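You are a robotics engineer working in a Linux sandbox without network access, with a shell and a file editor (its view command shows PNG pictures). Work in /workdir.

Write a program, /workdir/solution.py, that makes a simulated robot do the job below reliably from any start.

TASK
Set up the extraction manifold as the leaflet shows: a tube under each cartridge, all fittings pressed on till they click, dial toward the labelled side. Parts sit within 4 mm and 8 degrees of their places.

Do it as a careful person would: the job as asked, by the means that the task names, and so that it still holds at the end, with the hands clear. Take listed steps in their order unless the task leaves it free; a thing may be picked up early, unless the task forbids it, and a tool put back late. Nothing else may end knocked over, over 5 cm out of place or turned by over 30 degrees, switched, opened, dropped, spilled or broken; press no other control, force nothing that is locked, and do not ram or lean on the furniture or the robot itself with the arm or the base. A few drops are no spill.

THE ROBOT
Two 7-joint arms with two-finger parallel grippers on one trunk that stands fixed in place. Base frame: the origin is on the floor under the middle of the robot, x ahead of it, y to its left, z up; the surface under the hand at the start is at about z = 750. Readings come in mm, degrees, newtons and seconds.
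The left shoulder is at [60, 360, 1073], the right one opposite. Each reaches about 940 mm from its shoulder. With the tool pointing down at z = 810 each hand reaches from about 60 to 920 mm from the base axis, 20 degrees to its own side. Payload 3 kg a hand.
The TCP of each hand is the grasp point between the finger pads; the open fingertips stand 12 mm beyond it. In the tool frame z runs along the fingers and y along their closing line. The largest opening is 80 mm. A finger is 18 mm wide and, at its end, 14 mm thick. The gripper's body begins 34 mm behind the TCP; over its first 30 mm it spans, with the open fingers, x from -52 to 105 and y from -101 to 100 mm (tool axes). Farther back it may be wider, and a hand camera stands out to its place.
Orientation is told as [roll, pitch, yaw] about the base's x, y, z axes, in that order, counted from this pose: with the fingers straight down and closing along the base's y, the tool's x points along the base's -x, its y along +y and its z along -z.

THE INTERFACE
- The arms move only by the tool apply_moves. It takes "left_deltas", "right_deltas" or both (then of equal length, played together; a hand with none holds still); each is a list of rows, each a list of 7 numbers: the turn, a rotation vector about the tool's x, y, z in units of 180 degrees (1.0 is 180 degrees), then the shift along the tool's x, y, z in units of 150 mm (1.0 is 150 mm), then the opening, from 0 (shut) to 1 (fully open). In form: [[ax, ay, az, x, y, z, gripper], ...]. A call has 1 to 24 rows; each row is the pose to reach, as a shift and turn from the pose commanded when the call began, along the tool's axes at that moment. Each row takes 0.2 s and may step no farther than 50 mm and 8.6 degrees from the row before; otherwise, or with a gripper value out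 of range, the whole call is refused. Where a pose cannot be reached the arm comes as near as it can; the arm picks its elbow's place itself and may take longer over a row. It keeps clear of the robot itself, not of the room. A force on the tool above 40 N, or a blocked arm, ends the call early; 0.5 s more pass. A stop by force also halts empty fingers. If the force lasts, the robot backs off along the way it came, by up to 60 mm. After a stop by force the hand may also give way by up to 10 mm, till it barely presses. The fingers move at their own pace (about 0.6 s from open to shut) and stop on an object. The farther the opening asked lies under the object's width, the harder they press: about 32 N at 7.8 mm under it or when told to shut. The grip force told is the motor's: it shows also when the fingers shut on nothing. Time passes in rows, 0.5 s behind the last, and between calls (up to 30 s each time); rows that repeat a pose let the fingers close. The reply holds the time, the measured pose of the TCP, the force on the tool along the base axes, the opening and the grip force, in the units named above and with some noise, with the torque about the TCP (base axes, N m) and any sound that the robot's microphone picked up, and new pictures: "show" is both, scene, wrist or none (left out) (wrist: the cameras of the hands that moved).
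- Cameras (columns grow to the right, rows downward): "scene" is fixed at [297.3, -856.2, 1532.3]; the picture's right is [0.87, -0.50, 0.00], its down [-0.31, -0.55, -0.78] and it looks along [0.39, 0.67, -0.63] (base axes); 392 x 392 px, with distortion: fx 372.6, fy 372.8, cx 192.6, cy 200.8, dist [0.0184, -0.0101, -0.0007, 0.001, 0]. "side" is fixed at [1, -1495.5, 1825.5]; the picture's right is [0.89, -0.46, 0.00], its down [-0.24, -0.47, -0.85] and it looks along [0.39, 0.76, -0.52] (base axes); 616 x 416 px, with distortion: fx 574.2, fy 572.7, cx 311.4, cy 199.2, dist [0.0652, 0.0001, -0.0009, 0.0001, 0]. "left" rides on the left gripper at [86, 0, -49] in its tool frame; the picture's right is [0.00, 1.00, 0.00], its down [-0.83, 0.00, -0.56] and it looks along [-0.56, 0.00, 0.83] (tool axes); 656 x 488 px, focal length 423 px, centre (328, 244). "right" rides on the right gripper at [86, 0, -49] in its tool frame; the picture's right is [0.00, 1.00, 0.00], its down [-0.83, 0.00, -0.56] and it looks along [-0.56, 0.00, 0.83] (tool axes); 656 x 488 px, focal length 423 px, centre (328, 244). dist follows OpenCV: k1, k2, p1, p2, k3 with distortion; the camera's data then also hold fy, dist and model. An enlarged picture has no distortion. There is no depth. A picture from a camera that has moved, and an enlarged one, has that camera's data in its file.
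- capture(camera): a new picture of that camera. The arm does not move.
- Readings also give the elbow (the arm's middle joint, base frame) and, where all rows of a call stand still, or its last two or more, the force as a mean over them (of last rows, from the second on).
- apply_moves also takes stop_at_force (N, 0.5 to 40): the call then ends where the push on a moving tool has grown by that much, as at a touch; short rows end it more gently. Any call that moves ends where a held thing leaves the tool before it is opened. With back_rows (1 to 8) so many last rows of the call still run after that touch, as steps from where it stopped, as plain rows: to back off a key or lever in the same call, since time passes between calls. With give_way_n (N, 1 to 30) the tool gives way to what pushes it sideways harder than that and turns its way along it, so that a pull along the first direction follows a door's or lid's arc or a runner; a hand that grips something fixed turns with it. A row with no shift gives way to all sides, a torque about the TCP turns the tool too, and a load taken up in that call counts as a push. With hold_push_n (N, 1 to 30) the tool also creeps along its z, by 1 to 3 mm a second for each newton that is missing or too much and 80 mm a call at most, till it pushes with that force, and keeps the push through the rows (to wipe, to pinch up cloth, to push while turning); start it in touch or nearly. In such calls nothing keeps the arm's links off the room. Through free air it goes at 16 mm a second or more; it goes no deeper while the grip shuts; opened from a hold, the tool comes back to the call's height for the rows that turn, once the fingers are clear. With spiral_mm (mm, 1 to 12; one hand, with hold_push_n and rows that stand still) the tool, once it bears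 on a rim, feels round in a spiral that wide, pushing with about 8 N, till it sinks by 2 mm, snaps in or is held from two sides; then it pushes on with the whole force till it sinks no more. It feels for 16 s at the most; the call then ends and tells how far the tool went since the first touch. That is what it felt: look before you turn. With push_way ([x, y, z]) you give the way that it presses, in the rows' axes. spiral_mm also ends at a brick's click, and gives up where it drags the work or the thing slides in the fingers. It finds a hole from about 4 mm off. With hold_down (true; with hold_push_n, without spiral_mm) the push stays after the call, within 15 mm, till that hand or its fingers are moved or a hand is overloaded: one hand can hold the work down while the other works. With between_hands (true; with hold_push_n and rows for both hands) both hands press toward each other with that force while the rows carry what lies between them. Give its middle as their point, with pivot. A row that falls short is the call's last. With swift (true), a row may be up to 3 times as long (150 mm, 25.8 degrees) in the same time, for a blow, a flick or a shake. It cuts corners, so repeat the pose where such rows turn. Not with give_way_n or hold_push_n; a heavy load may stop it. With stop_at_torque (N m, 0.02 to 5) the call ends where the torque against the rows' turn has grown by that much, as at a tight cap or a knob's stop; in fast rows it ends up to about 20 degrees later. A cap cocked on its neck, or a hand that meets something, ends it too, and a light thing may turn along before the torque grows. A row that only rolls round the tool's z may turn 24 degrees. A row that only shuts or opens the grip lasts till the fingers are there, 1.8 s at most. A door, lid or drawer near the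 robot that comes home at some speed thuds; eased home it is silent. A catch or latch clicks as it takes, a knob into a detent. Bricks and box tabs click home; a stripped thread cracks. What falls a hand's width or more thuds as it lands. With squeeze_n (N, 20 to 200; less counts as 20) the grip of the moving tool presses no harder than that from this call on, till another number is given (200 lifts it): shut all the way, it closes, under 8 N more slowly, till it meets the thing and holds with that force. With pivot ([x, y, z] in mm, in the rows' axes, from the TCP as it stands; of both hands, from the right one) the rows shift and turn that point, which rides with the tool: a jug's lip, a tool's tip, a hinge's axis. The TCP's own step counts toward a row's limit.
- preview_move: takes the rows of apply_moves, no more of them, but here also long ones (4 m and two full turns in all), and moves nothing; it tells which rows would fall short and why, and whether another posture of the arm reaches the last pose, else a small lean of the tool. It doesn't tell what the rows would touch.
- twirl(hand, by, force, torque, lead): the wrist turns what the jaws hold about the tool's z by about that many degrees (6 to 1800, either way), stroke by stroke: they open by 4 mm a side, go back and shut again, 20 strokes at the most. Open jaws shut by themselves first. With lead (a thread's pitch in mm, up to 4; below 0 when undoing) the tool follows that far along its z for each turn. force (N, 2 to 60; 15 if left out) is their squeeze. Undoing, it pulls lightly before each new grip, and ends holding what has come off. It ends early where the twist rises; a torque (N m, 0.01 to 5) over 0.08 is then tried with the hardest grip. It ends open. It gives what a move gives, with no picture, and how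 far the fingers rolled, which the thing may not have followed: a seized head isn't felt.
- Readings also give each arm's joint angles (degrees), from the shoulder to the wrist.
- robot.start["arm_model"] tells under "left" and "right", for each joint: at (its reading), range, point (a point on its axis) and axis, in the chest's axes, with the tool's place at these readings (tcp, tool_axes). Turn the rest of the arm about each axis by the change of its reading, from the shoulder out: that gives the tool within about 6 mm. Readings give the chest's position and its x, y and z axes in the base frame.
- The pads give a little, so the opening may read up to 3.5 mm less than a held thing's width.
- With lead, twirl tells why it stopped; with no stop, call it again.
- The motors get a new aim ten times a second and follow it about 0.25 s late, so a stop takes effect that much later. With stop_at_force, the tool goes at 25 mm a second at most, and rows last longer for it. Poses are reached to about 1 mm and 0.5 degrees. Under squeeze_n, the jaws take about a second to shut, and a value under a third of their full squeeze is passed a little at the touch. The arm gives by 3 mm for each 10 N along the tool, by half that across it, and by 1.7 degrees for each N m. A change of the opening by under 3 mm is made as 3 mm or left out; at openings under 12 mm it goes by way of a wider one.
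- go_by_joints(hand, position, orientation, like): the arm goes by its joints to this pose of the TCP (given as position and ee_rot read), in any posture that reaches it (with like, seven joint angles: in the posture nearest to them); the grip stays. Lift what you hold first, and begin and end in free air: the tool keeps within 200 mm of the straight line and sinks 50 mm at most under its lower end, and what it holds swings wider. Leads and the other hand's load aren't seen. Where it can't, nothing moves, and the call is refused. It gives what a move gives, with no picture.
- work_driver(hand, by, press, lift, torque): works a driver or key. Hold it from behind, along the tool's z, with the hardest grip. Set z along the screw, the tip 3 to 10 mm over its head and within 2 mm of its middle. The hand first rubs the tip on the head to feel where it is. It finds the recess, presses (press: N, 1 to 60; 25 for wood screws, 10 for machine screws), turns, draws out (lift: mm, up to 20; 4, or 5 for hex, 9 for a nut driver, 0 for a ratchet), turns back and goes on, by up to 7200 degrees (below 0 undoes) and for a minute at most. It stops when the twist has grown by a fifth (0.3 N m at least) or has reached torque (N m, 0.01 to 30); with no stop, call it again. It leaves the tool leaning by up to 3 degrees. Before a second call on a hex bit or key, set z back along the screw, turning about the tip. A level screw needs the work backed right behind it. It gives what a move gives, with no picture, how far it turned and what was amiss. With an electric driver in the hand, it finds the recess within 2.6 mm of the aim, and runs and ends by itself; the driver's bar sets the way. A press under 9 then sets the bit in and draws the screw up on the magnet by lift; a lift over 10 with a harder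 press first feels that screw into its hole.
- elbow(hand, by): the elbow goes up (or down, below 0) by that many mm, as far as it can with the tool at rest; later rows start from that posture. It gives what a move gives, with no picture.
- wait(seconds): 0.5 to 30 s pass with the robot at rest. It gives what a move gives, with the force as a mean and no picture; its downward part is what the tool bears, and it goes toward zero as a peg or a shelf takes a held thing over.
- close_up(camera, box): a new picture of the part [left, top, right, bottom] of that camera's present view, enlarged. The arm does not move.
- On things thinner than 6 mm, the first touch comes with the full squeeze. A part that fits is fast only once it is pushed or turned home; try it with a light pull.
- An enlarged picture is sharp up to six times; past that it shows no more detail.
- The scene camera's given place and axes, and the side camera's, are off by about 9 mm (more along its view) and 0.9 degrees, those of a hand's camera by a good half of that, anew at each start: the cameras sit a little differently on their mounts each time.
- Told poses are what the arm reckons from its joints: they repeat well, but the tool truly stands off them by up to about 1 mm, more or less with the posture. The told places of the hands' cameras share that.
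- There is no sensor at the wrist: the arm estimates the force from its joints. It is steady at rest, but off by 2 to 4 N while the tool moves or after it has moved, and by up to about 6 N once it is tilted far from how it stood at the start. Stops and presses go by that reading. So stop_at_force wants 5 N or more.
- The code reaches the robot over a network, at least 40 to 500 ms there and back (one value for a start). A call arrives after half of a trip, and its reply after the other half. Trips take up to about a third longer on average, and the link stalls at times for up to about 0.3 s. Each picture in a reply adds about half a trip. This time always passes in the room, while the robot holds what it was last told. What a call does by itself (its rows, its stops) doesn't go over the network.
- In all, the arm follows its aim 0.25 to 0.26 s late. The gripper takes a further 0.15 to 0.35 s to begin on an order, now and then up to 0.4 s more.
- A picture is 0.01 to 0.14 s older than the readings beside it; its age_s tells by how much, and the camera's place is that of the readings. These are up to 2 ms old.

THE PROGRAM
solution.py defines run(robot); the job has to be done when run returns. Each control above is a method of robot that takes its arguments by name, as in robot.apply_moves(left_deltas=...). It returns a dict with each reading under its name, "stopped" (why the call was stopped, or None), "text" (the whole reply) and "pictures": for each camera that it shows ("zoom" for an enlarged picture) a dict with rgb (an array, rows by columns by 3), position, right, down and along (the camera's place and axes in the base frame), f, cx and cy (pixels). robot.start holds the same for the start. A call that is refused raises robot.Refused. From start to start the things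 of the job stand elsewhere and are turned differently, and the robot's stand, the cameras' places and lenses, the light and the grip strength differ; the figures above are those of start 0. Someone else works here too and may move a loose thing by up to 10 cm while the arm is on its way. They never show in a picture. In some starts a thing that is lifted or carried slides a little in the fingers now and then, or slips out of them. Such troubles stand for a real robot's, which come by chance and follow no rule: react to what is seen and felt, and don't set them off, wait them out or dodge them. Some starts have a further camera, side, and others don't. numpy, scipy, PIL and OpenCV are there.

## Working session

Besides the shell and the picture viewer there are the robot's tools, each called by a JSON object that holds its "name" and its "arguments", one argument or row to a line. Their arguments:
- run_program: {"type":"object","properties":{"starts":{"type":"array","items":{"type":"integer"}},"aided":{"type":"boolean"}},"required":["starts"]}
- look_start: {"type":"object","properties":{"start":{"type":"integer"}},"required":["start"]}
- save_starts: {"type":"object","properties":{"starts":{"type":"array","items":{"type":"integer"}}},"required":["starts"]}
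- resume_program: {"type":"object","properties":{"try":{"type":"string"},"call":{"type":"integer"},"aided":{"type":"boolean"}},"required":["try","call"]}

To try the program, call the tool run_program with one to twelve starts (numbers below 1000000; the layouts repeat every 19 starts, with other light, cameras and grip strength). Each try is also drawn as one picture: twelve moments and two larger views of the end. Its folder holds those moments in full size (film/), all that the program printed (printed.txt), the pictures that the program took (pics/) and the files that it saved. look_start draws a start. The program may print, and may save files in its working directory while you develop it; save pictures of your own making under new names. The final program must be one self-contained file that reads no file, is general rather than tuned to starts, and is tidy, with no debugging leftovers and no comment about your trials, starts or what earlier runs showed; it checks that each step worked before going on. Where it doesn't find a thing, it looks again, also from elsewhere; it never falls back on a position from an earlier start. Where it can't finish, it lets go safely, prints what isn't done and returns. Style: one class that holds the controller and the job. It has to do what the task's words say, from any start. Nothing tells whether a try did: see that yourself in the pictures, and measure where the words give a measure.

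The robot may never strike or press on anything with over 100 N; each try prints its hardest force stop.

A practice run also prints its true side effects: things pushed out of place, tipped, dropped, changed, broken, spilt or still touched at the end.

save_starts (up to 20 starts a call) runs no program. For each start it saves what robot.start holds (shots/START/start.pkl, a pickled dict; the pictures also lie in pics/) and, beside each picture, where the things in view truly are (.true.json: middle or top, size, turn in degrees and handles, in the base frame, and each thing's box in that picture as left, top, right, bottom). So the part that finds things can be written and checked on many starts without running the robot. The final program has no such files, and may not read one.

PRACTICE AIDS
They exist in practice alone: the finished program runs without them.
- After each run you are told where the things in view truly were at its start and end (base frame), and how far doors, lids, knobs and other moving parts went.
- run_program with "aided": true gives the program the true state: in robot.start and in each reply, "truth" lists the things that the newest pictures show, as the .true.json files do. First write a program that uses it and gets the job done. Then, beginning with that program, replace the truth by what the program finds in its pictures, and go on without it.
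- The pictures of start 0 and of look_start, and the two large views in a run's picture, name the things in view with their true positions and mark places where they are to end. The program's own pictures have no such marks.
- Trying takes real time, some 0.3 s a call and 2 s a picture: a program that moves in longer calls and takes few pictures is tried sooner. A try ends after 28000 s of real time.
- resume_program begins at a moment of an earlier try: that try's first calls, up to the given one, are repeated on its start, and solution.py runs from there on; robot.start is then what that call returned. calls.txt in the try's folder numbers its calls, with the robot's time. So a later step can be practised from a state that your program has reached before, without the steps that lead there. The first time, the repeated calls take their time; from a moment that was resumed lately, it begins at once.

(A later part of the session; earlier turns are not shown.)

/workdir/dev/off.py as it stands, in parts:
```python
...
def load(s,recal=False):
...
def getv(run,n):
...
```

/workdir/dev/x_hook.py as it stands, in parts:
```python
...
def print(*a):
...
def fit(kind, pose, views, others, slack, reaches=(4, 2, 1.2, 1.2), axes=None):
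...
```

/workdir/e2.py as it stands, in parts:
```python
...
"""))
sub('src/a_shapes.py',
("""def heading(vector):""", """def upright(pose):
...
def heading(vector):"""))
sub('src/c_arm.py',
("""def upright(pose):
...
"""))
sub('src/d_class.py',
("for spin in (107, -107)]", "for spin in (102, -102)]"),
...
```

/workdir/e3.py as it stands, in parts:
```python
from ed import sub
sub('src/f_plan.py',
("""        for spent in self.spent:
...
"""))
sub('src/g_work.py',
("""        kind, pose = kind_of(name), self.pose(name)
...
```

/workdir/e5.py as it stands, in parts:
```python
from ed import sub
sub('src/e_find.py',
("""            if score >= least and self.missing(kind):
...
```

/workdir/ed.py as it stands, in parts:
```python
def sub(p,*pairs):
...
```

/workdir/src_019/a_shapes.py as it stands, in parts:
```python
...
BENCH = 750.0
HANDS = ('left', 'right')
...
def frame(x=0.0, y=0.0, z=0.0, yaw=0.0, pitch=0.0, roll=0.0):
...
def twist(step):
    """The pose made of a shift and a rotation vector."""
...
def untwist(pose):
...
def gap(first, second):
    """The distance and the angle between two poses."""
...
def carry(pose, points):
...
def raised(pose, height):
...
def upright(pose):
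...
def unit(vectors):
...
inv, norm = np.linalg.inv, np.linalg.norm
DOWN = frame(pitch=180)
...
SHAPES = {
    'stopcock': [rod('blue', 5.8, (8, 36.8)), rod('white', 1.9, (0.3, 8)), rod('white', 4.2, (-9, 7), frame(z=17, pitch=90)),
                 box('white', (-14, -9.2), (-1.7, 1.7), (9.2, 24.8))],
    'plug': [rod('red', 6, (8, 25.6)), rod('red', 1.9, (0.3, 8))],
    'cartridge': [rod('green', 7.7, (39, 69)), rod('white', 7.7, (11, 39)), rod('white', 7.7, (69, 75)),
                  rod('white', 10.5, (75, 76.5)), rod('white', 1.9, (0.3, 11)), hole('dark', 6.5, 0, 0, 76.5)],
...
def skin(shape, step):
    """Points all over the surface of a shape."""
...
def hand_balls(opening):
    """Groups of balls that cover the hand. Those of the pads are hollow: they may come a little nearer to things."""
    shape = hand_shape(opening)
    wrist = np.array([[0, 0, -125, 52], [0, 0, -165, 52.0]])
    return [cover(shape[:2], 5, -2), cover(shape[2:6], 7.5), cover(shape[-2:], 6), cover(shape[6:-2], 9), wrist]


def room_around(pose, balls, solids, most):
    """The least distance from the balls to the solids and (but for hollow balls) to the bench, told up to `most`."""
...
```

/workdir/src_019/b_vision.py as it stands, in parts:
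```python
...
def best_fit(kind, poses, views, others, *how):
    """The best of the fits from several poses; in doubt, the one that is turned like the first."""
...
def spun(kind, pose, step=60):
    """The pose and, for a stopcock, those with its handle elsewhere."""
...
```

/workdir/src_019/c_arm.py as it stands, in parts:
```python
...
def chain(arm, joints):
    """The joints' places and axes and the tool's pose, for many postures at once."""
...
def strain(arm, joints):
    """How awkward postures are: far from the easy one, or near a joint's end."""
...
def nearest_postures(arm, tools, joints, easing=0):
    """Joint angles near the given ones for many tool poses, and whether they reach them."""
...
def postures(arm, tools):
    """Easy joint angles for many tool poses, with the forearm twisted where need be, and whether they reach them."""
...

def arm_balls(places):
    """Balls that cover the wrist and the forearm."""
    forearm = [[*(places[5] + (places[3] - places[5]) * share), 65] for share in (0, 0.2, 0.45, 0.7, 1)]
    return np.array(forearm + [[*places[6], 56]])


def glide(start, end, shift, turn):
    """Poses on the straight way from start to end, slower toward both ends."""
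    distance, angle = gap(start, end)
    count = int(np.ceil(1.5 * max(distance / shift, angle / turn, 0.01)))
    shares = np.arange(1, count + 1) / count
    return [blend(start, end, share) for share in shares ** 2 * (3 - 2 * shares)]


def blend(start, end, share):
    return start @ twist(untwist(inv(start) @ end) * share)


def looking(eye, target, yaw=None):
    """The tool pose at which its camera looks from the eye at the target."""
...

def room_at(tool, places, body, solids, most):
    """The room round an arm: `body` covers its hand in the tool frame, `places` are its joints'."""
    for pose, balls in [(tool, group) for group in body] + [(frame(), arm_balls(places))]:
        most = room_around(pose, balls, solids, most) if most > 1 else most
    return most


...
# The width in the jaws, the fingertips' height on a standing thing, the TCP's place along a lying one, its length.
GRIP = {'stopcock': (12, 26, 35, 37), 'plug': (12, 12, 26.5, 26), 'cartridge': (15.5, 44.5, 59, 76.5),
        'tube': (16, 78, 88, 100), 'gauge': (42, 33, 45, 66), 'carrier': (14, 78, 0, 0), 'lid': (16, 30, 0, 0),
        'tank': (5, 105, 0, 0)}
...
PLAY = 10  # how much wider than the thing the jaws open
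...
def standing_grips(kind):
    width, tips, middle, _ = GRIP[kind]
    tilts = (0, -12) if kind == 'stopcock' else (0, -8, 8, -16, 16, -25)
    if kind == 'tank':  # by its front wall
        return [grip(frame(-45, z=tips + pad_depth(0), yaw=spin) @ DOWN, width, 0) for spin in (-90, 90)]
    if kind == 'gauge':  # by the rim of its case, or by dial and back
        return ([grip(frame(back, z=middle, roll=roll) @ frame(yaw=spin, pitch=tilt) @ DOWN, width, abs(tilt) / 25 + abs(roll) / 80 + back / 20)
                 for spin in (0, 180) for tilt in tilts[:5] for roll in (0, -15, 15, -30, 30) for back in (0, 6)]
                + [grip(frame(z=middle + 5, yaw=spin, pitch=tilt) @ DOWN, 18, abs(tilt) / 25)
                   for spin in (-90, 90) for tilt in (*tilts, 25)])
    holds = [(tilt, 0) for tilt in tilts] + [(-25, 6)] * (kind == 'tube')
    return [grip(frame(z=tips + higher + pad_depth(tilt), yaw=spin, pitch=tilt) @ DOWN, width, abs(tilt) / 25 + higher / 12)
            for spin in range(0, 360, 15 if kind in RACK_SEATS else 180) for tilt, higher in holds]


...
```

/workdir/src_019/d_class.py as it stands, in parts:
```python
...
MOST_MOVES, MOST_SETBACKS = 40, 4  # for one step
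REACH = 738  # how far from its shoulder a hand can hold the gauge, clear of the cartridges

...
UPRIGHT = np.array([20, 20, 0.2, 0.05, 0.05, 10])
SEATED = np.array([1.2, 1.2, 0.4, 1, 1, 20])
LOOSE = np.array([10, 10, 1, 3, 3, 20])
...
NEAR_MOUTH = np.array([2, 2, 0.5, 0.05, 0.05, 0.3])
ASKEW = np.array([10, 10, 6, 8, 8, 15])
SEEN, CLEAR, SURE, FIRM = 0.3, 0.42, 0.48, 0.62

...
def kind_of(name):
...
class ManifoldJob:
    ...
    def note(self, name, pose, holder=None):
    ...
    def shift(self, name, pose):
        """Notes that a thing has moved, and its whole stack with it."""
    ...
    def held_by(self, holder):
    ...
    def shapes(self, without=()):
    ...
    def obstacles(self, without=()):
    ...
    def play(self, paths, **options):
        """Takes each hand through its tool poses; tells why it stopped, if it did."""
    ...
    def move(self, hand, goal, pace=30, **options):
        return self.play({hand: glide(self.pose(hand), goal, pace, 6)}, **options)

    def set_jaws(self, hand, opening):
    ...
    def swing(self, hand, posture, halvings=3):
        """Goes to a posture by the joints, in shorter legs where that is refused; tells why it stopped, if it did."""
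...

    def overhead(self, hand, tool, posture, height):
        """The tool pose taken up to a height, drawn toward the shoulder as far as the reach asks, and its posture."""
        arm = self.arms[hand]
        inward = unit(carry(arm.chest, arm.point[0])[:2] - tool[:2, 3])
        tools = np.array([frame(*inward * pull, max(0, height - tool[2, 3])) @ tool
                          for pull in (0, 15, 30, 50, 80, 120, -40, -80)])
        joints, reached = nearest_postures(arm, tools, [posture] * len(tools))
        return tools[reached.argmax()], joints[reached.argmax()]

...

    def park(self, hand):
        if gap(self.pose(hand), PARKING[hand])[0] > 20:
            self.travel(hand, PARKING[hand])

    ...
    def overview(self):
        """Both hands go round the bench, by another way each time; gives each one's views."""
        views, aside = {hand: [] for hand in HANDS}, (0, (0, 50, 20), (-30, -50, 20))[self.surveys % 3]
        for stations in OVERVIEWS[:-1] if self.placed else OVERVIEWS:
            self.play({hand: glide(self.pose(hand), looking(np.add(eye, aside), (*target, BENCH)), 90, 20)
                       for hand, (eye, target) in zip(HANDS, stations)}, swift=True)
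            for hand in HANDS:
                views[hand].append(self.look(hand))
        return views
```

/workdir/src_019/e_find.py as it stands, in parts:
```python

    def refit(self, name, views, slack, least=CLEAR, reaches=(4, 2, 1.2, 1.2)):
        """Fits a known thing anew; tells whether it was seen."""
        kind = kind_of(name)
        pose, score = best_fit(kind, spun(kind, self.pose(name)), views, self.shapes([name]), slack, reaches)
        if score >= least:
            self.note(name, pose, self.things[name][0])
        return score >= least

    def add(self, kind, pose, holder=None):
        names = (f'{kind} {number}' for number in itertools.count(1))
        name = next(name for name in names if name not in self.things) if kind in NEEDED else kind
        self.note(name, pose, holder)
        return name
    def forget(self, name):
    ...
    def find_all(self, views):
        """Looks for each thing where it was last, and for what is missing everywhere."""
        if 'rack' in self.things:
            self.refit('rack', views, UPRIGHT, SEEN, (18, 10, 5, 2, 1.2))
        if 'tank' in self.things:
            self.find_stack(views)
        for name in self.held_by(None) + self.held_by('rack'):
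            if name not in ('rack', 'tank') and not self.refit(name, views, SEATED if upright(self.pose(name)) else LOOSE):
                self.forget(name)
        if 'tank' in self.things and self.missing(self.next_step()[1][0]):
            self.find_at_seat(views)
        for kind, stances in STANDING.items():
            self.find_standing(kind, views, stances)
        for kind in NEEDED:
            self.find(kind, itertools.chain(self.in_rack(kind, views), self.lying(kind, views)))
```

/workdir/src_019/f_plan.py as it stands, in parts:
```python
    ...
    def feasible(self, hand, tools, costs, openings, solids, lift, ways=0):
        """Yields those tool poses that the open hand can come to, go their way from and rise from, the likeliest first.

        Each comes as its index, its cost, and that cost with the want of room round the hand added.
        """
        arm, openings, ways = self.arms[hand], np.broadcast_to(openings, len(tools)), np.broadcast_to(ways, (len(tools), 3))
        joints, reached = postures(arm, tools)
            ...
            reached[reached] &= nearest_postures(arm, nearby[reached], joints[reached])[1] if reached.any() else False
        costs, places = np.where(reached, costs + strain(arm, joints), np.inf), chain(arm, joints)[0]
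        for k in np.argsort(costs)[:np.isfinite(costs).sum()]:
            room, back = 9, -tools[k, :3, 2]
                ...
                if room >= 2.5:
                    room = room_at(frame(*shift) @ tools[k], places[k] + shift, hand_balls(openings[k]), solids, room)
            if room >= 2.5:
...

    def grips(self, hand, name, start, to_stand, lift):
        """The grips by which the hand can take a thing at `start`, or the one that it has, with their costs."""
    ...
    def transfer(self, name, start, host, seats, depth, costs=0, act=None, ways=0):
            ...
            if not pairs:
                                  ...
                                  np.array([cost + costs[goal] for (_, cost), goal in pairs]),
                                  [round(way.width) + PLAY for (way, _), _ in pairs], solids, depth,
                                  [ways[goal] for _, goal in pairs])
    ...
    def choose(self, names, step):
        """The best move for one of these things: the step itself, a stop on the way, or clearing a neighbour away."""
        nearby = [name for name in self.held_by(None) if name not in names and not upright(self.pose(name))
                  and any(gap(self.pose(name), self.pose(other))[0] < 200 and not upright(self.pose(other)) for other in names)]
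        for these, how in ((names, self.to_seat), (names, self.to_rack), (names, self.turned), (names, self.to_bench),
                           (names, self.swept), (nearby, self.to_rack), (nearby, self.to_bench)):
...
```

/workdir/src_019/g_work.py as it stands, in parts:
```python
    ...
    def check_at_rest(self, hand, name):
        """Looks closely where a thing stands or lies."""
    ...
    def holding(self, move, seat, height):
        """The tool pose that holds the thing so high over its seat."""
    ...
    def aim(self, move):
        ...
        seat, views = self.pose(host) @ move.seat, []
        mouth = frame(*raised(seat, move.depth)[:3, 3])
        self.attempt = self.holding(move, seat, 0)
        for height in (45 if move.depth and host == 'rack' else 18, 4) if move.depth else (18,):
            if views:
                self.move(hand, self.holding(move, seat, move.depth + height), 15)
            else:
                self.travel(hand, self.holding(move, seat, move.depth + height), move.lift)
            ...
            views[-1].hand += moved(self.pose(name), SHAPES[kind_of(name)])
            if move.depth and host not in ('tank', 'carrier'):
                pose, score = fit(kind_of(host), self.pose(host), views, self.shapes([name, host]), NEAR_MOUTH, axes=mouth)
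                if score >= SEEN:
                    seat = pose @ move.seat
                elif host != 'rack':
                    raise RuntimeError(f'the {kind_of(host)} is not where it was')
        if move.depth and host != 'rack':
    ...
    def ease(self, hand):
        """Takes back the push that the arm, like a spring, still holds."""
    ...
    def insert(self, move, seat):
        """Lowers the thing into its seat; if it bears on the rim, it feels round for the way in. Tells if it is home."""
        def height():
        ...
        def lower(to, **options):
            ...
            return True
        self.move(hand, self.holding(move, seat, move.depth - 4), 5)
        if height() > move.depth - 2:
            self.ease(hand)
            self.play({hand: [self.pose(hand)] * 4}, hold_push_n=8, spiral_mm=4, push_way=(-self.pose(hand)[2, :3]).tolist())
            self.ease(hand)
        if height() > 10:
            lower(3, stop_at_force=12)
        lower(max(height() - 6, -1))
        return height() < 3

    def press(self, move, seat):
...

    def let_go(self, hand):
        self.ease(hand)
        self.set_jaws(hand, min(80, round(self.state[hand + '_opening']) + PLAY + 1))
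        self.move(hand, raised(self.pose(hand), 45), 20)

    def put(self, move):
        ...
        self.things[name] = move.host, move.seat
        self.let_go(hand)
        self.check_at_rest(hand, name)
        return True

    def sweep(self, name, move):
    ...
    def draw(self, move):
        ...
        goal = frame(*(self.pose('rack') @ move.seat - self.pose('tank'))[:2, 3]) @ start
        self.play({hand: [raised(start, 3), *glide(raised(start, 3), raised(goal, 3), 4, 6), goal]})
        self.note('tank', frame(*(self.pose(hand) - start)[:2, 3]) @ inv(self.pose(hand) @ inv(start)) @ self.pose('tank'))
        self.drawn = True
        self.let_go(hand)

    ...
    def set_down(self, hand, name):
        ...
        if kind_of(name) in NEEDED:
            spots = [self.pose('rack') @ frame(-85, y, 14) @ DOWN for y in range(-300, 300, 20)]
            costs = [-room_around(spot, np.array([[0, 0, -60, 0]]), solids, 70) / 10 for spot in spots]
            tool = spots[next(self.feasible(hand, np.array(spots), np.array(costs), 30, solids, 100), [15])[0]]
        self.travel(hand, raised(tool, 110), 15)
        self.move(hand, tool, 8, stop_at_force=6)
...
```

```bash
cd /workdir; export OMP_NUM_THREADS=1 OPENBLAS_NUM_THREADS=1; cat > t76.py <<'E'
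exec(open('/workdir/dev/off.py').read())
VAR=[(SEATED,(4,2,1.2,1.2)),(SEATED,(6,4,2,1.2,1.2)),(np.array([1.5,1.5,1,1,1,20]),(6,4,2,1.2,1.2)),(np.array([2,2,1.5,1,1,20]),(6,4,2,1.2,1.2))]
res=[]
for d in sorted(glob.glob('runs/019*'))[int(sys.argv[1])::2]:
    for f in sorted(glob.glob(d+'/v*.pkl')):
        v=pickle.load(open(f,'rb')); F=v['fits']
        if len(F)==1 and np.array_equal(F[0]['slack'],SEATED) and (F[0]['score']<0.7 or hash(f)%4==0):
            v=getv(d[5:],v['number']); F=F[0]; k=F['kind']; o=[]
            for sl,re_ in VAR:
                p,s=best_fit(k,spun(k,F['before']),[v],F['others'],sl,re_); o.append((s,*(p@SHAPES[k][0][2]-F['before']@SHAPES[k][0][2])[:3,3]))
            o=np.array(o); res.append(o)
            if o[:,0].min()<0.62 or np.abs(o[0,1:]-o[3,1:]).max()>1.2: print(d[-3:],v.number,k[:4],*['%.2f(%.1f %.1f %.1f)'%tuple(x) for x in o],flush=True)
res=np.array(res); print(len(res),res[:,:,0].mean(0),res[:,:,3].std(0))
E
python t76.py 0 > o1.txt & python t76.py 1 > o2.txt; wait; cat o1.txt o2.txt
```

```text
100 307 stop 0.72(2.3 0.7 0.7) 0.77(2.3 0.7 0.7) 0.86(1.1 0.3 1.7) 0.88(1.0 0.3 1.8)
100 354 stop 0.75(2.6 0.1 0.8) 0.72(2.6 0.1 0.7) 0.87(1.4 -0.2 1.8) 0.89(1.3 -0.2 1.8)
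104 125 tube 0.58(-0.2 0.3 -0.0) 0.67(-0.2 0.4 -0.0) 0.64(-0.2 0.4 0.1) 0.67(-0.2 0.7 -0.3)
104 140 tube 0.61(0.1 -0.6 0.0) 0.68(0.1 -0.6 0.0) 0.69(0.1 -0.8 0.2) 0.72(0.1 -1.3 0.9)
104 440 cart 0.07(0.1 -0.1 0.0) 0.07(0.1 -0.1 0.0) 0.06(0.2 -0.3 -0.0) 0.07(1.1 -1.2 0.0)
106 166 tube 0.60(0.6 -0.0 -0.0) 0.61(0.6 -0.0 -0.0) 0.61(0.7 -0.0 -0.0) 0.65(0.7 -0.0 -0.0)
106 179 tube 0.59(0.7 -1.4 -0.1) 0.56(0.6 -1.4 -0.1) 0.58(0.7 -1.4 -0.6) 0.60(0.8 -1.4 -0.8)
106 181 tube 0.32(0.3 2.3 0.2) 0.32(0.3 2.3 0.2) 0.32(0.4 2.4 0.7) 0.59(0.9 -3.2 -1.2)
106 212 tube 0.58(-0.1 -2.8 -0.2) 0.56(-0.1 -2.8 -0.2) 0.62(-0.1 -2.8 -1.0) 0.65(-0.1 -2.8 -1.6)
106 214 tube 0.31(0.4 2.2 0.2) 0.33(0.4 2.3 0.2) 0.32(0.6 2.4 0.7) 0.31(0.6 2.6 0.9)
106 248 tube 0.35(0.0 3.1 0.3) 0.33(-0.0 3.1 0.3) 0.32(0.2 3.1 1.0) 0.36(-0.1 3.4 1.3)
108 313 stop 0.78(1.2 -0.9 0.5) 0.79(1.2 -0.9 0.5) 0.85(0.1 -0.6 1.4) 0.85(-0.2 -0.5 1.5)
108 407 stop 0.75(1.6 -1.1 0.6) 0.75(1.6 -1.1 0.6) 0.86(0.3 -0.8 1.5) 0.84(0.1 -0.7 1.7)
114 308 tube 0.66(0.2 0.7 0.2) 0.64(0.2 0.7 0.2) 0.70(0.2 0.2 0.7) 0.80(0.1 -0.6 1.5)
114 416 stop 0.53(1.3 0.7 0.3) 0.53(1.6 0.5 0.4) 0.86(1.6 0.5 2.7) 0.83(1.3 0.7 2.8)
114 452 stop 0.52(1.6 0.8 0.4) 0.52(1.7 0.7 0.4) 0.84(1.9 0.6 2.4) 0.86(1.7 0.7 2.5)
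114 547 stop 0.61(2.2 -0.2 0.6) 0.55(1.4 0.2 0.4) 0.86(1.5 0.1 2.2) 0.84(1.4 0.1 2.3)
114 597 stop 0.63(2.7 -0.9 0.7) 0.58(2.5 -0.8 0.6) 0.87(1.6 -0.2 2.3) 0.85(1.4 -0.1 2.4)
70 [0.73 0.74 0.77 0.78] [0.23 0.22 0.71 0.84]
101 98 tube 0.62(-1.2 0.1 0.0) 0.62(-1.2 0.1 0.0) 0.61(-1.3 0.1 0.0) 0.62(-1.4 0.2 0.0)
101 375 plug 0.74(0.5 0.7 0.6) 0.76(0.5 0.7 0.6) 0.78(-0.1 -0.4 1.3) 0.81(-0.3 -0.8 1.5)
105 546 stop 0.78(1.2 -0.1 0.6) 0.76(1.2 -0.1 0.6) 0.85(0.1 0.3 1.3) 0.81(-0.1 0.3 1.4)
109 666 cart 0.05(-0.1 -0.1 0.0) 0.04(-0.1 -0.1 0.0) 0.05(-0.1 0.1 -0.1) 0.11(-3.8 3.7 -2.0)
109 715 cart 0.12(-0.0 -0.0 -0.0) 0.12(-0.1 0.0 -0.0) 0.12(-0.1 0.1 0.0) 0.12(0.0 0.1 -0.0)
63 [0.77 0.78 0.78 0.79] [0.2  0.2  0.42 0.61]
```

```bash
cd /workdir; export OMP_NUM_THREADS=1 OPENBLAS_NUM_THREADS=1; cat ed.py; python - <<'E'
from ed import sub
sub('src/a_shapes.py',
("wrist = np.array([[0, 0, -125, 52], [0, 0, -165, 52.0]])",
 "wrist = np.array([[0, 0, -125, 52], [0, 0, -165, 52], [0, 0, -210, 55], [0, 0, -250, 45], [0, -58, -132, 32.0]])"))
sub('src/c_arm.py',
('''def arm_balls(places):
    """Balls that cover the wrist and the forearm."""
    forearm = [[*(places[5] + (places[3] - places[5]) * share), 65] for share in (0, 0.2, 0.45, 0.7, 1)]
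    return np.array(forearm + [[*places[6], 56]])


def glide(start, end, shift, turn):
    """Poses on the straight way from start to end, slower toward both ends."""
    distance, angle = gap(start, end)
    count = int(np.ceil(1.5 * max(distance / shift, angle / turn, 0.01)))
    shares = np.arange(1, count + 1) / count
    return [blend(start, end, share) for share in shares ** 2 * (3 - 2 * shares)]


def blend(start, end, share):
    return start @ twist(untwist(inv(start) @ end) * share)
''','''def arm_balls(places, axes):
    """Balls that cover the wrist and the forearm, which bulges to one side."""
    wrist, forearm = places[5], places[3] - places[5]
    return np.array([[*(wrist + forearm * share), 65] for share in (0, 0.2, 0.45, 0.7, 1)]
                    + [[*(wrist + forearm * share + axes[5] * aside), 52] for share, aside in ((0, 80), (0.25, 70))]
                    + [[*places[6], 56]])


def glide(poses, shift, turn):
    """Rows along a chain of poses, each of that shift and turn at the most, slower toward both ends."""
    legs = [untwist(inv(first) @ second) for first, second in zip(poses, poses[1:])]
    passed = np.cumsum([0] + [max(norm(leg[:3]) / shift, norm(leg[3:]) / turn, 1e-3) for leg in legs])
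    shares = np.linspace(0, 1, int(1.5 * passed[-1]) + 2)[1:-1]
    marks = np.interp(shares ** 2 * (3 - 2 * shares) * passed[-1], passed, range(len(poses)))
    return [poses[int(mark)] @ twist(legs[int(mark)] * (mark % 1)) for mark in marks] + [poses[-1]]
'''),
('''def room_at(tool, places, body, solids, most):
    """The room round an arm: `body` covers its hand in the tool frame, `places` are its joints'."""
    for pose, balls in [(tool, group) for group in body] + [(frame(), arm_balls(places))]:
''','''def room_at(tool, places, axes, body, solids, most):
    """The room round an arm: `body` covers its hand in the tool frame, `places` and `axes` are its joints'."""
    for pose, balls in [(tool, group) for group in body] + [(frame(), arm_balls(places, axes))]:
'''),
("GRIP = {'stopcock': (12, 26, 35, 37)","GRIP = {'stopcock': (12, 27, 35, 37)"),
("'tube': (16, 78, 88, 100)","'tube': (16, 81, 88, 100)"),
("[(-25, 6)] * (kind == 'tube')","[(-25, 3)] * (kind == 'tube')"),
)
s=open('src/d_class.py').read()
a=s.index("    def overhead(self"); b=s.index("    def park(self")
s=s[:a]+'''    def column(self, hand, tool, posture, heights):
        """The tool pose taken up to each height, drawn toward the shoulder as far as the reach asks, and its postures."""
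        arm, pulls = self.arms[hand], (0, 15, 30, 50, 80, 120, -40, -80)
        inward = unit(carry(arm.chest, arm.point[0])[:2] - tool[:2, 3])
        tools = np.array([frame(*inward * np.clip(pull, -rise, rise), rise) @ tool
                          for rise in np.maximum(0, heights - tool[2, 3]) for pull in pulls])
        joints, reached = nearest_postures(arm, tools, [posture] * len(tools))
        reached = reached.reshape(len(heights), len(pulls))
        chosen = np.maximum.accumulate((reached.argmax(1) + len(pulls) * np.arange(len(heights))) * reached.any(1))
        return tools[chosen], joints[chosen]

    def way(self, hand, start, goal, posture, lowest):
        """Tool poses up from the start, across, and down to the goal, as low as is clear; the postures at the corners."""
        body, solids = self.body(hand), self.obstacles()
        heights = np.arange(min(start[2, 3], goal[2, 3]), 1230, 25)
        ups, firsts = self.column(hand, start, self.joints(hand), heights)
        downs, lasts = self.column(hand, goal, posture, heights)
        for k in np.flatnonzero(heights >= lowest):
            length = gap(ups[k], downs[k])[0] + 2.5 * np.abs(lasts[k] - firsts[k]).max()
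            places, axes, tools = chain(self.arms[hand], np.linspace(firsts[k], lasts[k], int(length / 25) + 2))
            if all(room_at(*each, body, solids, 18) >= 18 for each in zip(tools, places, axes)):
                break
        return [start, *ups[:k + 1]], [ups[k], *tools[1:-1], downs[k]], [*downs[k::-1], goal], firsts[k], lasts[k]

    def travel(self, hand, goal, lift=0):
        """Goes straight up by `lift`, then over everything to the goal.

        Where the forearm has to twist, the arm goes by its joints. That way can't be foreseen, so it is taken high up.
        """
        (posture,), _ = postures(self.arms[hand], goal[None])
        for by_joints in (False, True):
            now = self.pose(hand)
            lowest = SWING_ROOM + skin(self.shapes(self.held_by(hand)), 100)[:, 2].max() if by_joints else 0
            up, across, down, first, last = self.way(hand, raised(now, lift), goal, posture, min(lowest, 1200))
            rise = (glide([now, up[0]], 30, 6) if lift else []) + glide(up, 60, 12)
            if by_joints:
                stop = (self.play({hand: rise}, swift=True) or self.swing(hand, last)
                        or self.play({hand: glide([self.pose(hand), *down[1:]], 60, 12)}, swift=True))
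            elif abs(last[2] - first[2]) < 25 and abs(last[4] - first[4]) < 35:
                rows = rise + [up[-1]] + glide(across, 80, 16) + [down[0]] + glide(down, 45, 12)
                stop, lift = self.play({hand: rows}, swift=True), 0
            else:
                continue
            if stop:
                raise RuntimeError(f'the {hand} arm was stopped on its way: {stop}')
            if np.all(np.less(gap(self.pose(hand), goal), (8, 3))):
                return
        raise RuntimeError(f'the {hand} arm does not get there')

'''+s[b:]
open('src/d_class.py','w').write(s)
sub('src/d_class.py',
("glide(self.pose(hand), goal, pace, 6)","glide([self.pose(hand), goal], pace, 6)"),
("glide(self.pose(hand), looking(np.add(eye, aside), (*target, BENCH)), 90, 20)","glide([self.pose(hand), looking(np.add(eye, aside), (*target, BENCH))], 90, 20)"),
("REACH = 738","SWING_ROOM = 140  # how far over the tallest thing the TCP stays when the arm goes by its joints\nREACH = 738"),
("SEATED = np.array([1.2, 1.2, 0.4, 1, 1, 20])","SEATED = np.array([2, 2, 1.5, 1, 1, 20])"),
)
sub('src/f_plan.py',
("costs, places = np.where(reached, costs + strain(arm, joints), np.inf), chain(arm, joints)[0]",
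 "costs, (places, axes, _) = np.where(reached, costs + strain(arm, joints), np.inf), chain(arm, joints)"),
("places[k] + shift, hand_balls(openings[k]), solids, room)","places[k] + shift, axes[k], hand_balls(openings[k]), solids, room)"),
("""        for hand in HANDS:
            usable = self.grips(""","""        play = PLAY + 8 * ((kind_of(name), host) == ('cartridge', 'rack') and depth > 0)  # it leans, and its flange might catch
        for hand in HANDS:
            usable = self.grips("""),
("[round(way.width) + PLAY for (way, _), _ in pairs]","[round(way.width) + play for (way, _), _ in pairs]"),
("""        nearby = [name for name in self.held_by(None) if name not in names and not upright(self.pose(name))
                  and any(gap(self.pose(name), self.pose(other))[0] < 200 and not upright(self.pose(other)) for other in names)]
""","""        lying = [name for name in self.held_by(None) if not upright(self.pose(name))]
        nearby = [name for name in lying if name not in names
                  and any(gap(self.pose(name), self.pose(other))[0] < 200 for other in names if other in lying)]
"""),
)
sub('src/e_find.py',
('''    def refit(self, name, views, slack, least=CLEAR, reaches=(4, 2, 1.2, 1.2)):
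        """Fits a known thing anew; tells whether it was seen."""
        kind = kind_of(name)
        pose, score = best_fit(kind, spun(kind, self.pose(name)), views, self.shapes([name]), slack, reaches)
        if score >= least:
            self.note(name, pose, self.things[name][0])
        return score >= least
''','''    def refit(self, name, views, slack, least=CLEAR, reaches=(4, 2, 1.2, 1.2)):
        """Fits a known thing anew, in doubt also from a little aside; tells whether it was seen."""
        kind, known, others = kind_of(name), self.pose(name), self.shapes([name])
        pose, score = best_fit(kind, spun(kind, known), views, others, slack, reaches)
        if score < SURE:
            aside = [frame(*way * 0.8 * reaches[0]) @ known for way in np.vstack([np.eye(2), -np.eye(2)])]
            other, better = best_fit(kind, aside, views, others, slack, reaches)
            pose, score = (other, better) if better > score + 0.05 else (pose, score)
        if score >= least:
            self.note(name, raised(pose, known[2, 3] - pose[2, 3]) if upright(known) else pose, self.things[name][0])
        return score >= least
'''))
sub('src/g_work.py',
('''        mouth = frame(*raised(seat, move.depth)[:3, 3])
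        self.attempt = self.holding(move, seat, 0)
''','''        mouth = frame(*raised(seat, move.depth)[:3, 3])
        self.attempt = self.holding(move, seat, 0)
        if not upright(seat):
            self.travel(hand, self.holding(move, seat, 18), move.lift)
            return seat
'''),
('''            if move.depth and host not in ('tank', 'carrier'):
                pose, score = fit(kind_of(host), self.pose(host), views, self.shapes([name, host]), NEAR_MOUTH, axes=mouth)
                if score >= SEEN:
                    seat = pose @ move.seat
                elif host != 'rack':
''','''            if move.depth and host != 'carrier':
                slack, least = (LABEL_BELOW, FAINT) if host == 'tank' else (NEAR_MOUTH, SEEN)
                pose, score = fit(kind_of(host), self.pose(host), views, self.shapes([name, host]), slack, axes=mouth)
                if score >= least:
                    seat = pose @ move.seat
                elif host not in ('rack', 'tank'):
'''),
('''        """Lowers the thing into its seat; if it bears on the rim, it feels round for the way in. Tells if it is home."""''',
 '''        """Lowers the thing into its seat; wherever it bears on a rim, it feels round for the way in. Tells if it is home."""'''),
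('''        self.move(hand, self.holding(move, seat, move.depth - 4), 5)
        if height() > move.depth - 2:
            self.ease(hand)
            self.play({hand: [self.pose(hand)] * 4}, hold_push_n=8, spiral_mm=4, push_way=(-self.pose(hand)[2, :3]).tolist())
            self.ease(hand)
        if height() > 10:
            lower(3, stop_at_force=12)
        lower(max(height() - 6, -1))
        return height() < 3
''','''        aim, spirals = move.depth - 4, 0
        self.move(hand, self.holding(move, seat, aim), 5)
        for _ in range(5):
            if height() > aim + 2:
                if spirals == 2:
                    break
                self.ease(hand)
                self.play({hand: [self.pose(hand)] * 4}, hold_push_n=8, spiral_mm=4, push_way=(-self.pose(hand)[2, :3]).tolist())
                self.ease(hand)
                spirals += 1
            if height() > 10:
                lower(3, stop_at_force=12)
            aim = max(height() - 5, -1)
            lower(aim)
            if height() < 4:
                return True
        return False
'''),
('''    def let_go(self, hand):
        self.ease(hand)
        self.set_jaws(hand, min(80, round(self.state[hand + '_opening']) + PLAY + 1))
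        self.move(hand, raised(self.pose(hand), 45), 20)
''','''    def let_go(self, hand, name):
        """Opens the jaws, the wider the more room there is, and rises."""
        self.ease(hand)
        tool, solids = self.pose(hand), self.obstacles([name])
        least, *wider = (min(80, round(self.state[hand + '_opening']) + PLAY + more) for more in (1, 5, 9, 13))
        roomy = [opening for opening in wider if all(room_around(raised(tool, height), balls, solids, 3) >= 3
                                                     for height in (0, 15, 30) for balls in hand_balls(opening)[:2])]
        self.set_jaws(hand, max([least, *roomy]))
        self.move(hand, raised(self.pose(hand), 45), 20)
'''),
('''        self.let_go(hand)
        self.check_at_rest(hand, name)
        return True
''','''        self.let_go(hand, name)
        self.check_at_rest(hand, name)
        if move.host == 'tank':  # what sits in the glass shows better where that is
            found, self.things[name] = self.pose(name), (move.host, move.seat)
            self.shift(name, found)
        return True
'''),
("*glide(raised(start, 3), raised(goal, 3), 4, 6), goal]","*glide([raised(start, 3), raised(goal, 3)], 4, 6), goal]"),
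('''        self.drawn = True
        self.let_go(hand)''','''        self.drawn = True
        self.let_go(hand, 'tank')'''),
('''        self.forget(name)
        self.let_go(hand)''','''        self.forget(name)
        self.let_go(hand, name)'''),
('''            spots = [self.pose('rack') @ frame(-85, y, 14) @ DOWN for y in range(-300, 300, 20)]
            costs = [-room_around(spot, np.array([[0, 0, -60, 0]]), solids, 70) / 10 for spot in spots]
            tool = spots[next(self.feasible(hand, np.array(spots), np.array(costs), 30, solids, 100), [15])[0]]
''','''            places = list(itertools.product((-45, -65, -85), range(-260, 300, 20)))
            spots = np.array([self.pose('rack') @ frame(x, y, 14) @ DOWN for x, y in places])
            costs = [-room_around(spot, np.array([[0, 0, -20, -1e-6]]), solids, 70) / 10 - x / 40 for spot, (x, _) in zip(spots, places)]
            tool = spots[next(self.feasible(hand, spots, np.array(costs), 30, solids, 100), [np.argmin(costs)])[0]]
'''),
)
sub('src/d_class.py',
("ASKEW = ","LABEL_BELOW = np.array([2, 0.1, 0.1, 0.05, 0.05, 0.3])\nASKEW = "),
("SEEN, CLEAR, SURE, FIRM = 0.3,","FAINT, SEEN, CLEAR, SURE, FIRM = 0.2, 0.3,"))
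E
grep -n "glide(\|blend\|overhead\|room_at(" src/*.py dev/x_hook.py | cut -c1-160
(python t21.py 0 1 2 3 4 5 6 7 8 9 > o1.txt 2>&1 &  python t21.py 10 11 12 13 14 15 16 17 18 > o2.txt 2>&1; wait); cat o1.txt o2.txt
```

```text
def sub(p,*pairs):
    s=open(p).read()
    for a,b in pairs:
        assert a in s,(p,a)
        s=s.replace(a,b)
    open(p,'w').write(s)
src/c_arm.py:66:def glide(poses, shift, turn):
src/c_arm.py:83:def room_at(tool, places, axes, body, solids, most):
src/d_class.py:141:        return self.play({hand: glide([self.pose(hand), goal], pace, 6)}, **options)
src/d_class.py:185:            if all(room_at(*each, body, solids, 18) >= 18 for each in zip(tools, places, axes)):
src/d_class.py:199:            rise = (glide([now, up[0]], 30, 6) if lift else []) + glide(up, 60, 12)
src/d_class.py:202:                        or self.play({hand: glide([self.pose(hand), *down[1:]], 60, 12)}, swift=True))
src/d_class.py:204:                rows = rise + [up[-1]] + glide(across, 80, 16) + [down[0]] + glide(down, 45, 12)
src/d_class.py:242:            self.play({hand: glide([self.pose(hand), looking(np.add(eye, aside), (*target, BENCH))], 90, 20)
src/f_plan.py:20:                    room = room_at(frame(*shift) @ tools[k], places[k] + shift, axes[k], hand_balls(openings[k]), solids, room)
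src/g_work.py:200:        self.play({hand: [raised(start, 3), *glide([raised(start, 3), raised(goal, 3)], 4, 6), goal]})
0 rack 662,-16 t 40 38 ta R 86/-0>86/-0 @83,-189 0.1 DRAW 26 | tu3 R 30/-25>-79/-25 4.4 | ga1 L 179/0r30>-90/0r30 @134,2 13.2 | ga1 R 88/8r-15>-152/8r-15 @134,2 4.0 | ga1 R -150/8>-4/8 1.6
1 rack 662,-115 t 29 36 tu5 R 45/-25>-75/-25 @139,-40 20.4 PUSH st -42,-11 | tu5 R -75/-25>-45/-25 @103,-57 14.2 PUSH st -42,0 | st5 R -160/40>90/41 @-80,-112 5.8 | ta R 90/0>90/0 @97,-197 0.1 DRAW 10 | ga1 R -90/-0>30/-0 @134,2 1.3 | ga1 R 120/8>-0/8 0.8
2 rack 560,-16 t 18 31 pl1 R 5/-20>125/-20 @-66,-170 4.5 | st2 L 59/20>-1/20 @-80,112 4.4 | ga1 R -0/8>-1/8 0.8
3 rack 564,35 t 31 32 ga1 L -90/-0>-60/0 @134,2 1.2 | ga1 R 30/8>1/8 0.9
4 rack 462,-16 t 20 31 st3 L -15/-20>-15/-20 @-86,-202 4.9 | ca4 L -113/-0>-93/0 @-83,-9 4.5 | ga1 R -4/15r-16>-4/15r-16 1.1
5 rack 513,84 t 18 32 pl1 R -7/-20>-127/-20 @-67,-190 4.8 | ga1 L -8/14r-31>-12/14r-31 2.3
6 rack 512,-17 t 19 30 ga1 R -0/8>-4/8 0.8
7 rack 611,-65 t 16 29 ga1 R -0/8>0/8 0.8
8 rack 663,-66 t 28 34 ta R 90/0>90/0 @92,-197 0.1 DRAW 16 | ga1 R -90/8>120/8 @134,2 2.8 | ga1 R -150/8>-0/8 1.7
9 rack 562,-116 t 24 34 tu5 R 75/0>105/-0 @39,-58 5.7 PUSH st -31,-31 | ca3 R 45/0>75/-0 @-45,53 3.9 PUSH st -41,11 | ga1 R -2/7r-15>-5/8r-15 2.5
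10 rack 562,-66 t 34 39 tu5 L -60/0>-90/-0 @135,-36 17.7 PUSH ca -42,0 | tu5 L -90/-0>-90/-0 @97,-36 12.8 PUSH ca -42,0 | tu5 L -90/-0>-90/-0 @59,-36 8.8 PUSH ca -42,0 | tu5 L -90/-0>-150/-0 @6,-143 6.2 PUSH st -11,-41 | ca3 R 45/-0>-15/0 @4,-55 5.5 PUSH st -44,0 | st5 L -151/20>-81/20 @-77,23 4.5 | ga1 R -3/8r-15>6/8r-15 1.9
11 rack 513,34 t 25 34 tu5 L -60/0>-30/-0 @47,-85 3.7 PUSH st -42,0 | ga1 R -2/8r-15>-3/8r-15 2.0
12 rack 462,83 t 24 36 tu5 L -60/0>-90/-0 @86,-33 11.4 PUSH st -40,-23 | tu5 L -45/-0>180/-0 @46,-201 5.0 PUSH st -44,25 | ga1 L -4/15r-15>-7/15r-16 1.1
13 rack 563,-16 t 19 33 pl1 L 91/20>-29/20 @-72,15 4.1 | ga1 R -0/8>2/8 0.9
14 rack 663,36 t 43 42 tu5 L -60/-16>-60/-16 @137,-35 18.5 PUSH ca -42,0 | tu5 L -60/-16>-90/-16 @99,-35 12.8 PUSH ca -42,0 | tu5 L -90/-16>-90/-16 @61,-35 8.0 PUSH ca -42,0 | ta R 88/-0>88/-0 @73,-206 0.3 DRAW 38 | ga1 L 0/-16>-90/-16 @134,2 4.9 | ga1 L -90/0r15>-120/0r15 @134,2 3.4 | ca3 L -45/-0>-45/-0 @-27,264 2.1 PUSH ca -22,-38 | ga1 R -112/14r31>6/14r31 2.8
15 rack 512,84 t 17 30 ga1 L -2/8r-15>-8/8r-15 1.9
16 rack 512,-65 t 21 33 tu5 L -60/-0>-90/-0 @120,-34 16.4 PUSH st -41,-11 | ga1 R -4/15r-16>-4/15r-16 1.3
17 rack 613,-66 t 29 31 ga1 R -1/-0r-15>90/-0r-15 @134,2 1.4 | ga1 R 90/16>-2/16 0.8
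18 rack 661,-16 t 33 36 ta R 91/0>91/0 @87,-208 0.1 DRAW 25 | ga1 R -91/16>-150/16 @134,2 4.3 | ga1 R -58/8r15>3/8r15 2.6
```

```bash
cd /workdir; ls; wc -l src/*.py; cat mk.sh; cat dev/x_hook.py
```

```text
__pycache__
dev
e1.py
e2.py
e3.py
e4.py
e5.py
ed.py
lg.sh
ls_truth.py
m_side0.png
m_side1.png
mk.sh
mont.py
o1.txt
o2.txt
o3.txt
o4.txt
o5.txt
o6.txt
o7.txt
pics
runs
shots
solution.py
src
src_017
src_019
start0
t1.py
t10.py
t11.py
t12.py
t13.py
t14.py
t15.py
t16.py
t17.py
t18.py
t19.py
t2.py
t20.py
t21.py
t22.py
t23.py
t24.py
t25.py
t3.py
t30.py
t31.py
t32.py
t33.py
t34.py
t4.py
t40.py
t41.py
t42.py
t43.py
t44.py
t5.py
t50.py
t51.py
t52.py
t53.py
t54.py
t55.py
t56.py
t57.py
t58.py
t59.py
t6.py
t60.py
t61.py
t62.py
t63.py
t64.py
t65.py
t66.py
t7.py
t70.py
t71.py
t72.py
t73.py
t74.py
t75.py
t76.py
t8.py
t9.py
truth_all.txt
v.png
v0.png
v2.png
v3.png
v5.png
vv.py
  220 src/a_shapes.py
  295 src/b_vision.py
  162 src/c_arm.py
  246 src/d_class.py
  137 src/e_find.py
  205 src/f_plan.py
  288 src/g_work.py
 1553 total
#!/bin/bash
# mk.sh [state.pkl] : development build
cd /workdir; cat src/*.py dev/${HOOK:-x_hook.py} > solution.py
python - "$1" <<'P'
import sys,base64,zlib
f=sys.argv[1]
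open('/workdir/solution.py','a').write('RESUME = %r\n'%(base64.b64encode(zlib.compress(open(f,'rb').read())).decode() if f else ''))
P
python -m py_compile solution.py

# ================= development hook
import sys, pickle, base64, zlib, time, traceback
from PIL import Image
np.set_printoptions(suppress=True, precision=1, linewidth=200)
DEV = SimpleNamespace(calls=0, pics=0, job=None, move=0, quiet=False, skip=False, troubles=0, most=5, watch=0)
_print = print
def print(*a):
    _print(*a, file=open('log.txt', 'a'))
    if str(a[0]).startswith(('DONE', 'FAILED', 'TROUBLE')): _print(*a)
def _tl(T):
    y, p, r = Rotation.from_matrix((T @ DOWN)[:3, :3]).as_euler('ZYX', degrees=True)
    return '%.0f/%.0f' % (y, p) + ('r%.0f' % r if abs(r) > 3 else '')
class Spy:
    def __init__(self, robot):
        self.robot, self.start, self.Refused = robot, robot.start, robot.Refused
    def __getattr__(self, what):
        def call(**kw):
            try: r = getattr(self.robot, what)(**kw)
            except self.Refused as e:
                print('      refused', what, str(e)[:100], np.array(kw.get('like', 0))); raise
            DEV.calls += 1
            if what in ('capture', 'close_up', 'preview_move'): return r
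            hand = kw.get('hand') or ('left' if 'left_deltas' in kw else 'right')
            opts = {k: v for k, v in kw.items() if 'deltas' not in k and k not in ('hand', 'position', 'orientation', 'like')}
            extra = {k: v for k, v in r.items() if not k.startswith(('left', 'right', 'chest', 'stopped')) and k not in ('pictures', 'text', 'time_s', 'stopped', 'truth')}
            if DEV.watch and what == 'go_by_joints' or DEV.watch > 1:
                Image.fromarray(self.robot.close_up(camera='scene', box=[96, 96, 330, 330])['pictures']['zoom']['rgb']).save('w%03d.jpg' % DEV.calls)
            if what == 'go_by_joints': print('      joints', np.array(r[hand + '_joint angles']), 'asked', np.array(kw['like']))
            if abs(r[hand + '_ft_force'][2]) > 3.9: extra['T'] = r[hand + '_torque']
            print('   #%d t%.0f %s %s n%d %s p%s F%s o%.1f g%.0f %s %s' % (DEV.calls, r['time_s'], hand[0], what[:5], len(kw.get(hand + '_deltas', ())), opts or '', np.array(r[hand + '_position']),
                  np.array(r[hand + '_ft_force']), r[hand + '_opening'], r[hand + '_grip_force'], (r['stopped'] or '').replace('the force on the tool changed by as much as was asked', 'FORCE').replace('; the commanded pose is now the measured one', '')[:150], extra or ''))
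            if 'hold_push_n' in kw or 'click' in r['text'] or 'thud' in r['text']: print('TEXT', repr([l for l in r['text'].split('\n') if not l.startswith(('left', 'right', 'chest', 'time_s'))]))
            return r
        return call
_fit = fit
def fit(kind, pose, views, others, slack, reaches=(4, 2, 1.2, 1.2), axes=None):
    p, sc = _fit(kind, pose, views, others, slack, reaches, axes)
    record(kind, pose, p, sc, views, others, slack, reaches, axes)
    return p, sc
def record(kind, pose, p, sc, views, others, slack, reaches=(4, 2, 1.2, 1.2), axes=None):
    if hasattr(views[-1], 'fits') and not DEV.quiet:
        views = views[-1:]
        views[0].fits.append(dict(kind=kind, before=pose, pose=p, score=sc, others=others, slack=slack, reaches=reaches, axes=axes))
        print('  fit v%d %s %.2f d%s r%s' % (views[0].number, kind, sc, p[:3, 3] - pose[:3, 3], untwist(p @ inv(pose))[3:]))
        pickle.dump({k: v for k, v in vars(views[0]).items() if k not in ('image', 'rgb')}, open('v%03d.pkl' % views[0].number, 'wb'))
_best_fit = best_fit
def best_fit(kind, poses, *how):
    DEV.quiet = True
    p, sc = _best_fit(kind, poses, *how)
    DEV.quiet = False
    record(kind, poses[0], p, sc, *how)
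    return p, sc
def report(self, trouble):
    print('TROUBLE step %d call %d' % (len(self.placed), DEV.calls), str(trouble)[:110])
    DEV.troubles += 1
    if DEV.troubles > DEV.most: raise KeyboardInterrupt('too many')
ManifoldJob.report = report
_survey = ManifoldJob.survey
def survey(self):
    if DEV.skip: return
    _survey(self)
    print('  found', {k: sum(kind_of(n) == k for n in self.things) for k in [*NEEDED, *STANDING]})
ManifoldJob.survey = survey
_free = ManifoldJob.free_hand
def free_hand(self):
    if not DEV.skip: _free(self)
ManifoldJob.free_hand = free_hand
_overview = ManifoldJob.overview
def overview(self):
    views = _overview(self)
    if self.surveys:
        pickle.dump(({h: [SimpleNamespace(**{k: x for k, x in vars(v).items() if k != 'image'}) for v in views[h]] for h in HANDS},
                     {k: v for k, v in vars(self).items() if k not in ('robot', 'state')}, {k: v for k, v in self.state.items() if k != 'pictures'}), open('survey%04d.pkl' % DEV.calls, 'wb'))
    return views
ManifoldJob.overview = overview
_look = ManifoldJob.look
def look(self, hand, points=None):
    v = _look(self, hand, points)
    if points is not None:
        v.fits, v.number, v.white, v.tool = [], DEV.calls, self.white[hand], self.pose(hand)
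        Image.fromarray(v.rgb).save('v%03d.jpg' % v.number, quality=95, subsampling=0)
    return v
ManifoldJob.look = look
_plan = ManifoldJob.plan
def plan(self, step):
    DEV.skip = False
    st = {k: v for k, v in vars(self).items() if k not in ('robot', 'state')}
    pickle.dump((DEV.calls, st), open('state%04d.pkl' % DEV.calls, 'wb'))
    m = _plan(self, step)
    print('MOVE call %d t%.0f step %d: %s %s %s>%s to %s %s cost %.1f %s' % (DEV.calls, self.state['time_s'], len(self.placed), m.name, m.hand, _tl(self.pose(m.name) @ m.grip.take),
          _tl(self.pose(m.host) @ m.seat @ m.grip.held), m.host, m.seat[:3, 3], m.cost, m.way if m.way.any() else ''))
    return m
ManifoldJob.plan = plan
def run(robot):
    job = DEV.job = ManifoldJob(Spy(robot)) if not RESUME else ManifoldJob.__new__(ManifoldJob)
    try:
        if RESUME:
            DEV.calls, st = pickle.loads(zlib.decompress(base64.b64decode(RESUME)))
            vars(job).update(st, robot=Spy(robot), state=robot.start)
            DEV.skip = True
        job.build()
        job.finish()
        print('DONE' if len(job.placed) == len(STEPS) else 'FAILED gave up step %d' % len(job.placed), 't%.0f' % job.state['time_s'])
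    except BaseException as e:
        print('FAILED step', len(job.placed), repr(e)[:200], '' if isinstance(e, KeyboardInterrupt) else traceback.format_exc().splitlines()[-6:-1])
```

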